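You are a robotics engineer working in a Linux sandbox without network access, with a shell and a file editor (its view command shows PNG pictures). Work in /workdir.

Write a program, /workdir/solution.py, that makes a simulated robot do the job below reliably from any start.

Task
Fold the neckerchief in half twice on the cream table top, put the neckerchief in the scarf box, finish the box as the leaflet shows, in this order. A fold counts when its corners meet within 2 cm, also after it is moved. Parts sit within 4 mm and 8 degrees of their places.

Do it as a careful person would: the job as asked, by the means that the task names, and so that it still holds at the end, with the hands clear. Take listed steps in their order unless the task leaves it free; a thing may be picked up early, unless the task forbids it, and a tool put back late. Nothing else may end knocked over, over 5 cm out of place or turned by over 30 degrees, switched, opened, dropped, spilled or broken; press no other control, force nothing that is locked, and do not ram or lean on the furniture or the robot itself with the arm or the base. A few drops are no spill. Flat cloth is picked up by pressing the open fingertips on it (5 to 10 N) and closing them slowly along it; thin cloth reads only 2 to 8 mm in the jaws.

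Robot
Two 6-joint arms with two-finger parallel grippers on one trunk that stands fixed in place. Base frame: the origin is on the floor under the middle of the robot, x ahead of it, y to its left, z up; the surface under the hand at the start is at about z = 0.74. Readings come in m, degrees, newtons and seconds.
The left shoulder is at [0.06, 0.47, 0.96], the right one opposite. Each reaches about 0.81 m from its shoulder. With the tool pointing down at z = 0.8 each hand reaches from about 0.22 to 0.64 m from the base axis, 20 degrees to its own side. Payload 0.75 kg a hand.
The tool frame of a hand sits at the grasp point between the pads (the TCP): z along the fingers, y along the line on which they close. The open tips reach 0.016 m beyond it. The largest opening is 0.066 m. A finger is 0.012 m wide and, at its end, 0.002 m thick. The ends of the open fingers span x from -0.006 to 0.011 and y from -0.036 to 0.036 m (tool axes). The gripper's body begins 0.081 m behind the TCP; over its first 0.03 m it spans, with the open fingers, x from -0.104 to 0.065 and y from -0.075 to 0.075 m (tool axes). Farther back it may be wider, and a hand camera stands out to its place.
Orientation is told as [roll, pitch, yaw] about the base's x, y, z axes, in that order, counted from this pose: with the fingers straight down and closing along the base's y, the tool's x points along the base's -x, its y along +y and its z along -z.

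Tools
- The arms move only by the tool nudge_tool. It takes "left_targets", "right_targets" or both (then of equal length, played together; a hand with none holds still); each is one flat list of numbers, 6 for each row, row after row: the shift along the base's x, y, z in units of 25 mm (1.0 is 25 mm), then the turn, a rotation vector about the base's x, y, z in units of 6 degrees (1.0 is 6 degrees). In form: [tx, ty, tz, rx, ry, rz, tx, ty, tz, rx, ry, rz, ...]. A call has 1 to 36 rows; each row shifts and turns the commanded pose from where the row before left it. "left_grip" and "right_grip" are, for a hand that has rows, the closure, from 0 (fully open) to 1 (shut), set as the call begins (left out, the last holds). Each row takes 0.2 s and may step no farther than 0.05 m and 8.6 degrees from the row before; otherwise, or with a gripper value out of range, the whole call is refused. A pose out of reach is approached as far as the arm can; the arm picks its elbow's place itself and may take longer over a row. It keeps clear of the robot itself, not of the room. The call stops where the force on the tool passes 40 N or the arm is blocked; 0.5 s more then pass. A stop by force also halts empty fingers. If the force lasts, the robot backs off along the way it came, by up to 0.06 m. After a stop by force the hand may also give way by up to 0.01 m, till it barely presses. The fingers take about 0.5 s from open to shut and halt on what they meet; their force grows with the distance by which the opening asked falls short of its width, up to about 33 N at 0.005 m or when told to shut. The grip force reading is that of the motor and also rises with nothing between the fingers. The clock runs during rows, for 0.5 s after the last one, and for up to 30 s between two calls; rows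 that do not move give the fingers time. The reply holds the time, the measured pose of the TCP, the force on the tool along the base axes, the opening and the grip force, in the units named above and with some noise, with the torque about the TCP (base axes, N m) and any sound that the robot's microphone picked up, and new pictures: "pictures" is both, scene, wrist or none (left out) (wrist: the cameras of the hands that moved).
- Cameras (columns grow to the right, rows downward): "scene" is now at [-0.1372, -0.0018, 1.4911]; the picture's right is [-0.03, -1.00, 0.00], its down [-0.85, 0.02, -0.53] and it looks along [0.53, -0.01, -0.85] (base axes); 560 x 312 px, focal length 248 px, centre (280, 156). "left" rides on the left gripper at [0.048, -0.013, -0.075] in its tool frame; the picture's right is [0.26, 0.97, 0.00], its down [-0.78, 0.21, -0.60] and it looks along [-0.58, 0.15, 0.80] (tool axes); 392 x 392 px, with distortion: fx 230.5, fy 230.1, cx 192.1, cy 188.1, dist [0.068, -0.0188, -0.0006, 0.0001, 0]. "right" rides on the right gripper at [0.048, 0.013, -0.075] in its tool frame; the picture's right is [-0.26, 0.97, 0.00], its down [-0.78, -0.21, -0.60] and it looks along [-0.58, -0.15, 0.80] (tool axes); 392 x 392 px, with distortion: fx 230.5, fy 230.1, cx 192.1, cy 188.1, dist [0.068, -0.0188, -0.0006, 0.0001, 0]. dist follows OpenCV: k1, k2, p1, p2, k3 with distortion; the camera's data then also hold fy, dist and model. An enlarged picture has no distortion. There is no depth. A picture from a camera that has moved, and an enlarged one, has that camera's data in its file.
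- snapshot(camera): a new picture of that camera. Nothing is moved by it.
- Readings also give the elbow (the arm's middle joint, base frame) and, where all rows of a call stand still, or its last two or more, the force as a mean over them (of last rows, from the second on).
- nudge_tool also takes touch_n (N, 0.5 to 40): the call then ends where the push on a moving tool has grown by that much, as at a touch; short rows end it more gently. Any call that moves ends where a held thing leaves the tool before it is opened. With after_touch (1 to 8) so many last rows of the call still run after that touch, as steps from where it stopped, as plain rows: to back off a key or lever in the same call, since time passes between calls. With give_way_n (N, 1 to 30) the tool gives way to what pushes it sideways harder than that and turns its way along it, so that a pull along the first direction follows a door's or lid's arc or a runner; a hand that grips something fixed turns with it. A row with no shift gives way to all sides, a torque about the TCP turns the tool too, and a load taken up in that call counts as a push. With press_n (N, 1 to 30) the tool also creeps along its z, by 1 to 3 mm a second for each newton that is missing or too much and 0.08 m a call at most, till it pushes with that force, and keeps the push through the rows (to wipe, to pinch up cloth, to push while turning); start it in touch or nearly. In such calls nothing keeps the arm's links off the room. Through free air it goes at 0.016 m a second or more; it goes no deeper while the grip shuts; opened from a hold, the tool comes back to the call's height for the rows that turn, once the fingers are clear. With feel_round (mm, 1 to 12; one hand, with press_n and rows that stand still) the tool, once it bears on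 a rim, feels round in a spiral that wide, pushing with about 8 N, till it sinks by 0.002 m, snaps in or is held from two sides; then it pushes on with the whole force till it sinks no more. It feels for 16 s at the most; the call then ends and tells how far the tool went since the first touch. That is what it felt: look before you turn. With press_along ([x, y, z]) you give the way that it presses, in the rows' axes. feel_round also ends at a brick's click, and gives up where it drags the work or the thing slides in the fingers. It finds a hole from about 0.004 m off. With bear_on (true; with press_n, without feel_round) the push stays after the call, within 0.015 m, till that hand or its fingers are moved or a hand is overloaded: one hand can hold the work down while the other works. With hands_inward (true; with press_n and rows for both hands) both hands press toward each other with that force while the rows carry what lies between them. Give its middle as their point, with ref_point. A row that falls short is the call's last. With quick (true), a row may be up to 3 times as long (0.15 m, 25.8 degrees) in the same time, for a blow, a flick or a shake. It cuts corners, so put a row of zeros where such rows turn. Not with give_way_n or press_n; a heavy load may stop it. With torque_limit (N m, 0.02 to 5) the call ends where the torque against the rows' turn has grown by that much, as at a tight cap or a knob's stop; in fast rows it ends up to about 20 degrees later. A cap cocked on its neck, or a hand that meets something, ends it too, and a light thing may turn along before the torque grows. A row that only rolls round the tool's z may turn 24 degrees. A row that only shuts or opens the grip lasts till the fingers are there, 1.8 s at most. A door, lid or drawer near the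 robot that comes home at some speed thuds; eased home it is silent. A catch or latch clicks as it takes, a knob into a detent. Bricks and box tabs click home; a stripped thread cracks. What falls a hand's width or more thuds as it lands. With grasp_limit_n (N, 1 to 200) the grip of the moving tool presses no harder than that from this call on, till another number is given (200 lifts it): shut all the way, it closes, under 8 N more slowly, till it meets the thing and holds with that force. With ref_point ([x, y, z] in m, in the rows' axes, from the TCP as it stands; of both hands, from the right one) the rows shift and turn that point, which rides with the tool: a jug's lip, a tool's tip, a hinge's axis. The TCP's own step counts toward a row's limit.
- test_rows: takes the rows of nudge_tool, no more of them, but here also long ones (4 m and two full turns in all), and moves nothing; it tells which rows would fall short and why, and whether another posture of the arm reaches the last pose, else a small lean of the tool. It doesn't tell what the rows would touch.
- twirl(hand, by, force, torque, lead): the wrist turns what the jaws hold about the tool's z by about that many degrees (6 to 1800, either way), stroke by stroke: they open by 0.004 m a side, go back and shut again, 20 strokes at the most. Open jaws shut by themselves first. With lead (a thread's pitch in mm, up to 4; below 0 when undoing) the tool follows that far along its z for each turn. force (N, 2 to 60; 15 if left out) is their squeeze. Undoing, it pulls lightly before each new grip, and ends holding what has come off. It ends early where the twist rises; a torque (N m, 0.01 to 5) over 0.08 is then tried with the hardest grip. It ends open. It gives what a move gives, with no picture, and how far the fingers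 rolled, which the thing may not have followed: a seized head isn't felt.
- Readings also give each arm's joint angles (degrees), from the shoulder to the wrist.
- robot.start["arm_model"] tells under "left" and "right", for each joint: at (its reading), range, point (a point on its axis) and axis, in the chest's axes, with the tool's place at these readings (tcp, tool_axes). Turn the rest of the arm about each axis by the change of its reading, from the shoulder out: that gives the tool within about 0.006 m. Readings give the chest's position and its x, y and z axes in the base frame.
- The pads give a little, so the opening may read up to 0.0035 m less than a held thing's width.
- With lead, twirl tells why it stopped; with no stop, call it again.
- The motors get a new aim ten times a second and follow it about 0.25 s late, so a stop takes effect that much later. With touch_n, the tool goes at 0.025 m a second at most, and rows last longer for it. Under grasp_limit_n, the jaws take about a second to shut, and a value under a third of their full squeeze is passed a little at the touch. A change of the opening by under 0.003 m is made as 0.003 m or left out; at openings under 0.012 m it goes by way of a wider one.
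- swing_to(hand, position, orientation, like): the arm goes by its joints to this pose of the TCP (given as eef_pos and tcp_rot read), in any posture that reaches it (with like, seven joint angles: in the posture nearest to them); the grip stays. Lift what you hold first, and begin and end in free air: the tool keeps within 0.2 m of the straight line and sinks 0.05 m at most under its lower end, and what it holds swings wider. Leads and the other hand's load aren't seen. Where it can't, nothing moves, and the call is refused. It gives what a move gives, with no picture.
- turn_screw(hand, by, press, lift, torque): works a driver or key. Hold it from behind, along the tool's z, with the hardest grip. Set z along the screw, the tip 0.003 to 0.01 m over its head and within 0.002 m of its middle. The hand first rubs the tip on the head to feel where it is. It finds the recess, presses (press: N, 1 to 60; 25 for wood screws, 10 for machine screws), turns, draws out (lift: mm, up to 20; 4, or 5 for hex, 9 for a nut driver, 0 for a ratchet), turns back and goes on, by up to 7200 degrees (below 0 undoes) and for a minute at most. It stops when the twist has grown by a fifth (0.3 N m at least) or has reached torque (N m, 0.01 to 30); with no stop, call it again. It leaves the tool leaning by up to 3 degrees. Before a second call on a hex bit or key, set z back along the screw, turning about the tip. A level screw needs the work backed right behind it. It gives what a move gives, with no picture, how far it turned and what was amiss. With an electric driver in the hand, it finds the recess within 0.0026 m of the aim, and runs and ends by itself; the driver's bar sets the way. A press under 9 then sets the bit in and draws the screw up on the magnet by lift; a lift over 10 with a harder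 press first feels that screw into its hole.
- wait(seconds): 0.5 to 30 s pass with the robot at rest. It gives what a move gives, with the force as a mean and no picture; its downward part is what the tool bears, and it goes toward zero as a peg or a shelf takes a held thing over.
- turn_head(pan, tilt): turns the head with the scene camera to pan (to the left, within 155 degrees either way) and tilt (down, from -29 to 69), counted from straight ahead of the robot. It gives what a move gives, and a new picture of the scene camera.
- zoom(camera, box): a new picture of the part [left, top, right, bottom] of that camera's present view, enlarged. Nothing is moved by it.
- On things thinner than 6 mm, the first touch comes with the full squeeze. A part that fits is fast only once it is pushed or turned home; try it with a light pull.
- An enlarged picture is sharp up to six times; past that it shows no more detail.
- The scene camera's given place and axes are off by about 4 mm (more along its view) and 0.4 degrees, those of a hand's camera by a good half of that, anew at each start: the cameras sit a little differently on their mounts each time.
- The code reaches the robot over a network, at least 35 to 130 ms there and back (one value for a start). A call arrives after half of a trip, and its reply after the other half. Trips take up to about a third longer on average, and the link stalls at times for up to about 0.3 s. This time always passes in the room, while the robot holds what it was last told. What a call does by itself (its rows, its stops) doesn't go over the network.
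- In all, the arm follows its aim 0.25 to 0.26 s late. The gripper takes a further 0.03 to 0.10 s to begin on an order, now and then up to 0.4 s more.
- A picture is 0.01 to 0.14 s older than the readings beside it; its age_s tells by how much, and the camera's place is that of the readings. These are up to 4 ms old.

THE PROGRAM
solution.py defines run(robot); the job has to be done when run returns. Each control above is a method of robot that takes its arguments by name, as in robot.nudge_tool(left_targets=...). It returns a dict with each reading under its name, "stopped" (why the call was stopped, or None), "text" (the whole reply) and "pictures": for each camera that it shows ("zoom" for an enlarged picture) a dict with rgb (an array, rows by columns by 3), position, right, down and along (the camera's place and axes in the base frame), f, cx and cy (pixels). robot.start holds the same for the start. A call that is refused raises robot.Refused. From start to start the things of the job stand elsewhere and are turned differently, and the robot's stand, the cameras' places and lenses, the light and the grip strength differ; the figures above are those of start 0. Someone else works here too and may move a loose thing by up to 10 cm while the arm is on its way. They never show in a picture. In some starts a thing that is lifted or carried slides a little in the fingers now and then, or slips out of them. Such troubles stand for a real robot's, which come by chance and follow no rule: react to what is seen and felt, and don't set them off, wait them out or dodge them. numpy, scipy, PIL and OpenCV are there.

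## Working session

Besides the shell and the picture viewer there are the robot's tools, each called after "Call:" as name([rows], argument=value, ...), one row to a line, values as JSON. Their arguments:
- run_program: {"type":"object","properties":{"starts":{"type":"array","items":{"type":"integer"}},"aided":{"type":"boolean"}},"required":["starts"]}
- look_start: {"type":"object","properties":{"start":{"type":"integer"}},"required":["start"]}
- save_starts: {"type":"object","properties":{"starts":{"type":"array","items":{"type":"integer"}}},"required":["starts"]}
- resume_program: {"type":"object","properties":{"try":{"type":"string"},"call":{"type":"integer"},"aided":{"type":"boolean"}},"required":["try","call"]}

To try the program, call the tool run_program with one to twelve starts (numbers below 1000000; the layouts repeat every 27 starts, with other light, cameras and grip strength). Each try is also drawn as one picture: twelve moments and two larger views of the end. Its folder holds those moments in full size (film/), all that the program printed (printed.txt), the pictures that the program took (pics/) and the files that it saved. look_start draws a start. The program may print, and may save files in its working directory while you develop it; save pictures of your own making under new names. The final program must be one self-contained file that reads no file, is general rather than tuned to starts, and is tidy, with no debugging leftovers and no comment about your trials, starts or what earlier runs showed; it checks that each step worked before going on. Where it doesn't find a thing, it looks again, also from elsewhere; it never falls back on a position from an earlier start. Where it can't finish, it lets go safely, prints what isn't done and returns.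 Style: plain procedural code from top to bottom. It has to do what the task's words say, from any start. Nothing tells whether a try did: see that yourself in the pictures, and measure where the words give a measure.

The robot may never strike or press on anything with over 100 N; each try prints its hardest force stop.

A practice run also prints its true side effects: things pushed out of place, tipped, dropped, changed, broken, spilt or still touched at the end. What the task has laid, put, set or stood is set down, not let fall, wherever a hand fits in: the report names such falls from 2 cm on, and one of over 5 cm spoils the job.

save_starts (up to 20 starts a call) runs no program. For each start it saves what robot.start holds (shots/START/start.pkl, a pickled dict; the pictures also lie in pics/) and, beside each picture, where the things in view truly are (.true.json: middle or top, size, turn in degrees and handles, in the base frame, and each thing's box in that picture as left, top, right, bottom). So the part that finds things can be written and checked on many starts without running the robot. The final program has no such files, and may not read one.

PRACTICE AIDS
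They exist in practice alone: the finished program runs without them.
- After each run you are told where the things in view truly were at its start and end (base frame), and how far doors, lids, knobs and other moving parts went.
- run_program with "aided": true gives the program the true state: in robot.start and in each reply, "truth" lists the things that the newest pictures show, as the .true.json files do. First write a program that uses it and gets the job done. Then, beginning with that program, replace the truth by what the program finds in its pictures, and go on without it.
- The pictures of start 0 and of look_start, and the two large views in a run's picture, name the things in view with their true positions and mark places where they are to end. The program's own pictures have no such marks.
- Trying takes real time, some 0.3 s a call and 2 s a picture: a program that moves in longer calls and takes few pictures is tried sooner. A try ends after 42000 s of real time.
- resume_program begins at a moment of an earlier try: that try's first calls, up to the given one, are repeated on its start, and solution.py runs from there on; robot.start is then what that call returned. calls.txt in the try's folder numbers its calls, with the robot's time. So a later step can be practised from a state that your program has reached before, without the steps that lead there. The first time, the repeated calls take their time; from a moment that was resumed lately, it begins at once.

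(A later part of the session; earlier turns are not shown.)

```bash
cd /workdir && cat dev/p6_print.py
```

```text
# ---------------------------------------------------------------- reading the neckerchief's print

CLOTH = 0.39                                # length of a side
LYING = 0.002                               # height of the cloth's upper face on the table
CELL = 0.002


def ink_of_print(u, v):
    """The print at the distances u and v from two edges: 1 is white, 0 red and -1 blue."""
    inside = np.minimum(np.minimum(u, CLOTH - u), np.minimum(v, CLOTH - v))
    i, j = np.round((u - CLOTH / 2) / 0.03), np.round((v - CLOTH / 2) / 0.03)
    off = abs(u - CLOTH / 2 - 0.03 * i) + abs(v - CLOTH / 2 - 0.03 * j)
    dots = np.where((i + j) % 2, off < 0.008, 0.6 * (off < 0.0035)) * (inside > 0.06)
    return dots + (abs(inside - 0.0172) < 0.0033) - 1.0 * (abs(inside - 0.0455) < 0.0055)


def soft_print(blur):
    """The blurred print, one cell a millimetre."""
    if ("print", blur) not in W:
        u, v = (np.mgrid[:round(CLOTH * 1000), :round(CLOTH * 1000)] + 0.5) / 1000
        W["print", blur] = cv2.GaussianBlur(ink_of_print(u, v).astype(np.float32), (0, 0), blur * 1000)
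    return W["print", blur]


def cloth_plan(view, low, high, height=LYING, cell=CELL):
    """The inks that a picture shows between two corners of the table, redrawn from above."""
    fine, seen = plan_of(view, low, np.asarray(high) + 1e-6, height, cell / 2)
    red, blue, light = colour(view, fine, 0.5)
    if view["camera"] != "scene":           # the black fingers hide what is behind them
        seen &= cv2.dilate(((light < -1.1) & (red < 0.3) & (blue < 0.3)).astype(np.uint8), np.ones((5, 5))) == 0
    ink = np.clip((0.8 - red) / 0.6, 0, 1) * np.clip((0.28 - blue) / 0.08, -1, 1)
    rows, columns = np.array(ink.shape) // 2 * 2
    ink, red, seen = (cv2.resize(part[:rows, :columns].astype(np.float32), (columns // 2, rows // 2), interpolation=cv2.INTER_AREA)
                      for part in (ink * seen, cloth_red(view, fine) & seen, seen))
    return {"ink": ink, "red": red > 0.5, "seen": seen > 0.9, "low": np.asarray(low) + cell / 4, "cell": cell}


def plan_sample(plan, image, points):
    """The values of an image that is laid out like the plan, at these points of the table."""
    return map_coordinates(image.astype(np.float32, copy=False), np.moveaxis((points - plan["low"]) / plan["cell"], -1, 0), order=1)


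def plan_at(plan, points, blur):
    """The blurred ink at these points of the table, and how well they are seen."""
    if blur not in plan:
        plan[blur] = [cv2.GaussianBlur(plan[part].astype(np.float32), (0, 0), blur / plan["cell"]) for part in ("ink", "seen")]
    return [plan_sample(plan, part, points) for part in plan[blur]]


def print_misses(plan, sheet, uv, blur):
    """How the plan differs from the print at the cloth points uv, laid out by sheet = (corner, way of u, way of v)."""
    ink, seen = plan_at(plan, on_sheet(sheet, uv), blur)
    due = map_coordinates(soft_print(blur + 0.0003), uv.T * 1000 - 0.5, order=1, mode="nearest")
    return (ink - seen * due) / max(np.linalg.norm(seen * due), 1e-3) + (seen.mean() < 0.4) / np.sqrt(len(uv))


def on_sheet(sheet, uv):
    return sheet[0] + np.asarray(uv, float) @ sheet[1:]


def patch(u_range, v_range):
    return np.mgrid[u_range[0]:u_range[1]:0.0025, v_range[0]:v_range[1]:0.0025].reshape(2, -1).T


def fit_print(plan, sheet, uv, blurs=(0.003, 0.0015)):
    """Shifts, turns and shears the sheet till its print matches the plan at uv; gives it with what is left over."""
    middle = uv.mean(0)

    def laid(x):
        ways = np.array([heading(x[2]) * x[4], heading(x[3]) * x[5]])
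        return np.vstack([x[:2] - middle @ ways, ways])
    x = guess = np.r_[on_sheet(sheet, middle), bearing(sheet[1]), bearing(sheet[2]), 1.0, 1.0]
    for blur in blurs:
        x = least_squares(lambda x: np.r_[print_misses(plan, laid(x), uv, blur), (x - guess) * [12, 12, 0.008, 0.008, 2, 2]], x,
                          x_scale=[1e-3, 1e-3, 1.0, 1.0, 0.02, 0.02], max_nfev=12).x
    return laid(x), float((print_misses(plan, laid(x), uv, blurs[-1]) ** 2).sum())


CORNER_PATCH = patch((0.006, 0.085), (0.006, 0.085))


def find_corners(plan, limit=0.5):
    """The cloth's corners that lie flat and in sight, clearest first: (sheet, how badly the print matches)."""
    ink = cv2.GaussianBlur(plan["ink"], (0, 0), 0.002 / plan["cell"])
    reach = int(0.1 / plan["cell"])
    grid = np.stack(np.mgrid[-reach:reach + 1, -reach:reach + 1], -1) * plan["cell"]
    halves = {1: [], -1: []}
    for angle in range(0, 360, 6):
        for side, misses in halves.items():
            u, v = grid @ heading(angle), grid @ heading(angle + 90 * side)
            used = ((v > 0.005) & (v < np.minimum(u, 0.062)) & (u < 0.085)).astype(np.float32)
            due = used * map_coordinates(soft_print(0.0023), [u * 1000, v * 1000], order=1, mode="nearest")
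            misses.append(1 + (cv2.filter2D(ink * ink, -1, used) - 2 * cv2.filter2D(ink, -1, due)) / (due ** 2).sum())
    first, second = np.array(halves[1]), np.array(halves[-1])
    both = np.array([first + np.roll(second, -k, 0) + 0.02 * abs(k - 15) for k in range(12, 19)])
    best = both.min((0, 1)) / 2
    fits = []
    while best.min() < limit + 0.25 and len(fits) < 8:
        i, j = np.unravel_index(best.argmin(), best.shape)
        k, angle = np.unravel_index(both[:, :, i, j].argmin(), both.shape[:2])
        sheet = np.array([plan["low"] + plan["cell"] * np.array([i, j]), heading(6 * angle), heading(6 * (angle + 12 + k))])
        fits.append(fit_print(plan, sheet, CORNER_PATCH))
        cv2.circle(best, (int(j), int(i)), int(0.035 / plan["cell"]), 9.0, -1)
    corners = []
    for sheet, miss in sorted(fits, key=lambda fit: fit[1]):
        if miss < limit and abs(sheet[1] @ sheet[2]) < 0.42 and all(dist(sheet[0], other[0]) > 0.025 for other, _ in corners):
            corners.append((sheet, miss))
    return corners


NODES = np.linspace(0.03, CLOTH - 0.03, 7)  # the print is followed from node to node


def node_patch(node):
    return patch(*np.clip(NODES[list(node), None] + [-0.045, 0.045], [0.006, 0.08], [CLOTH - 0.08, CLOTH - 0.006]))


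def follow_print(plan, corner):
    """How the cloth lies as far as its print can be followed from a corner: a sheet for each node (i, j)."""
    sheets, waiting, tried = {}, [(0.0, (0, 0), corner)], []
    while waiting:
        waiting.sort(key=lambda entry: -entry[0])
        _, node, guess = waiting.pop()
        if node in sheets or tried.count(node) > 1:
            continue
        tried.append(node)
        sheet, miss = fit_print(plan, guess, node_patch(node), (0.004, 0.002))
        uv = NODES[list(node)]
        if miss < 0.3 and dist(on_sheet(sheet, uv), on_sheet(guess, uv)) < 0.01 and abs(sheet[1] @ sheet[2]) < 0.45:
            sheets[node] = sheet
            waiting += [(miss, (node[0] + i, node[1] + j), sheet) for i, j in ((1, 0), (0, 1), (-1, 0), (0, -1))
                        if 0 <= node[0] + i < len(NODES) and 0 <= node[1] + j < len(NODES)]
    return sheets


def flipped(sheet):
    return sheet[[0, 2, 1]]


def flat_part(plan, corners):
    """The largest part of the cloth that can be followed from one of its corners."""
    best = {}
    for corner in corners:
        if all(dist(on_sheet(sheet, NODES[list(node)]), corner[0]) > 0.06 for node, sheet in best.items()):
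            best = max(best, follow_print(plan, corner), key=len)
    return best


def by_edges(sheets):
    """The same sheets four times, told from each edge in turn; the next edge begins where this one ends."""
    edges = [sheets]
    for _ in range(3):
        edges.append({(j, len(NODES) - 1 - i): np.array([on_sheet(sheet, (CLOTH, 0)), sheet[2], -sheet[1]])
                      for (i, j), sheet in edges[-1].items()})
    return edges


def cloth_middle():
    """The y on which the cloth is spread: between box and lid, and as nearly ahead of the robot as can be."""
    low, high = free_lane(0.23)
    return float(np.clip(0.0, low, high) if low < high else (low + high) / 2)


def see_cloth():
    """The plan of the table's middle, from the head camera."""
    low, high = np.array([0.2, cloth_middle() - 0.3]), np.array([0.68, cloth_middle() + 0.3])
    view = look_at([above((x, y), 0.0) for x in (low[0] + 0.02, high[0]) for y in (low[1], high[1])], 0.0)
    plan = cloth_plan(view, low, high)
    plan["view"] = view  # DEV
    plan["bent"] = []                       # corners that are found curled or tucked under
    return plan


def cloth_outline(plan):
    """The outline of the largest piece of cloth in the plan, as cells and as a filled mask."""
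    filled = np.zeros(plan["red"].shape, np.uint8)
    closed = cv2.morphologyEx(plan["red"].astype(np.uint8), cv2.MORPH_CLOSE, cv2.getStructuringElement(cv2.MORPH_ELLIPSE, (11, 11)))
    outlines = cv2.findContours(closed, cv2.RETR_EXTERNAL, cv2.CHAIN_APPROX_NONE)[0]
    if not outlines or max(map(cv2.contourArea, outlines)) * plan["cell"] ** 2 < 0.002:
        raise Trouble("the neckerchief is not in sight")
    outline = max(outlines, key=cv2.contourArea)
    return outline[:, 0, ::-1], cv2.drawContours(filled, [outline], -1, 1, -1)


BORDER_PATCHES = [patch((CLOTH / 2 - 0.026, CLOTH / 2 + 0.026), (0.006, depth)) for depth in (0.036, 0.058)]


def find_borders(plan, worth):
    """The stretches of the outline that are worth something: (sheet with u = CLOTH / 2 there, how badly the hem's print matches)."""
    outline = plan["low"] + cloth_outline(plan)[0] * plan["cell"]
    borders = []
    for k in (k for k in range(0, len(outline), 6) if worth(outline[k]) > 0):
        along = unit(outline[(k + 9) % len(outline)] - outline[k - 9])
        guess = np.array([outline[k] - CLOTH / 2 * along, along, heading(bearing(along) + 90)])
        sheet, miss = fit_print(plan, guess, BORDER_PATCHES[0])
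        if miss < 0.55 and abs((on_sheet(sheet, (CLOTH / 2, 0)) - outline[k]) @ guess[2]) < 0.007:
            borders.append((sheet, miss + 0.4 * min((print_misses(plan, sheet, BORDER_PATCHES[1], 0.002) ** 2).sum(), 0.8)))
        else:
            borders.append((guess, 1.1))
    return borders
```

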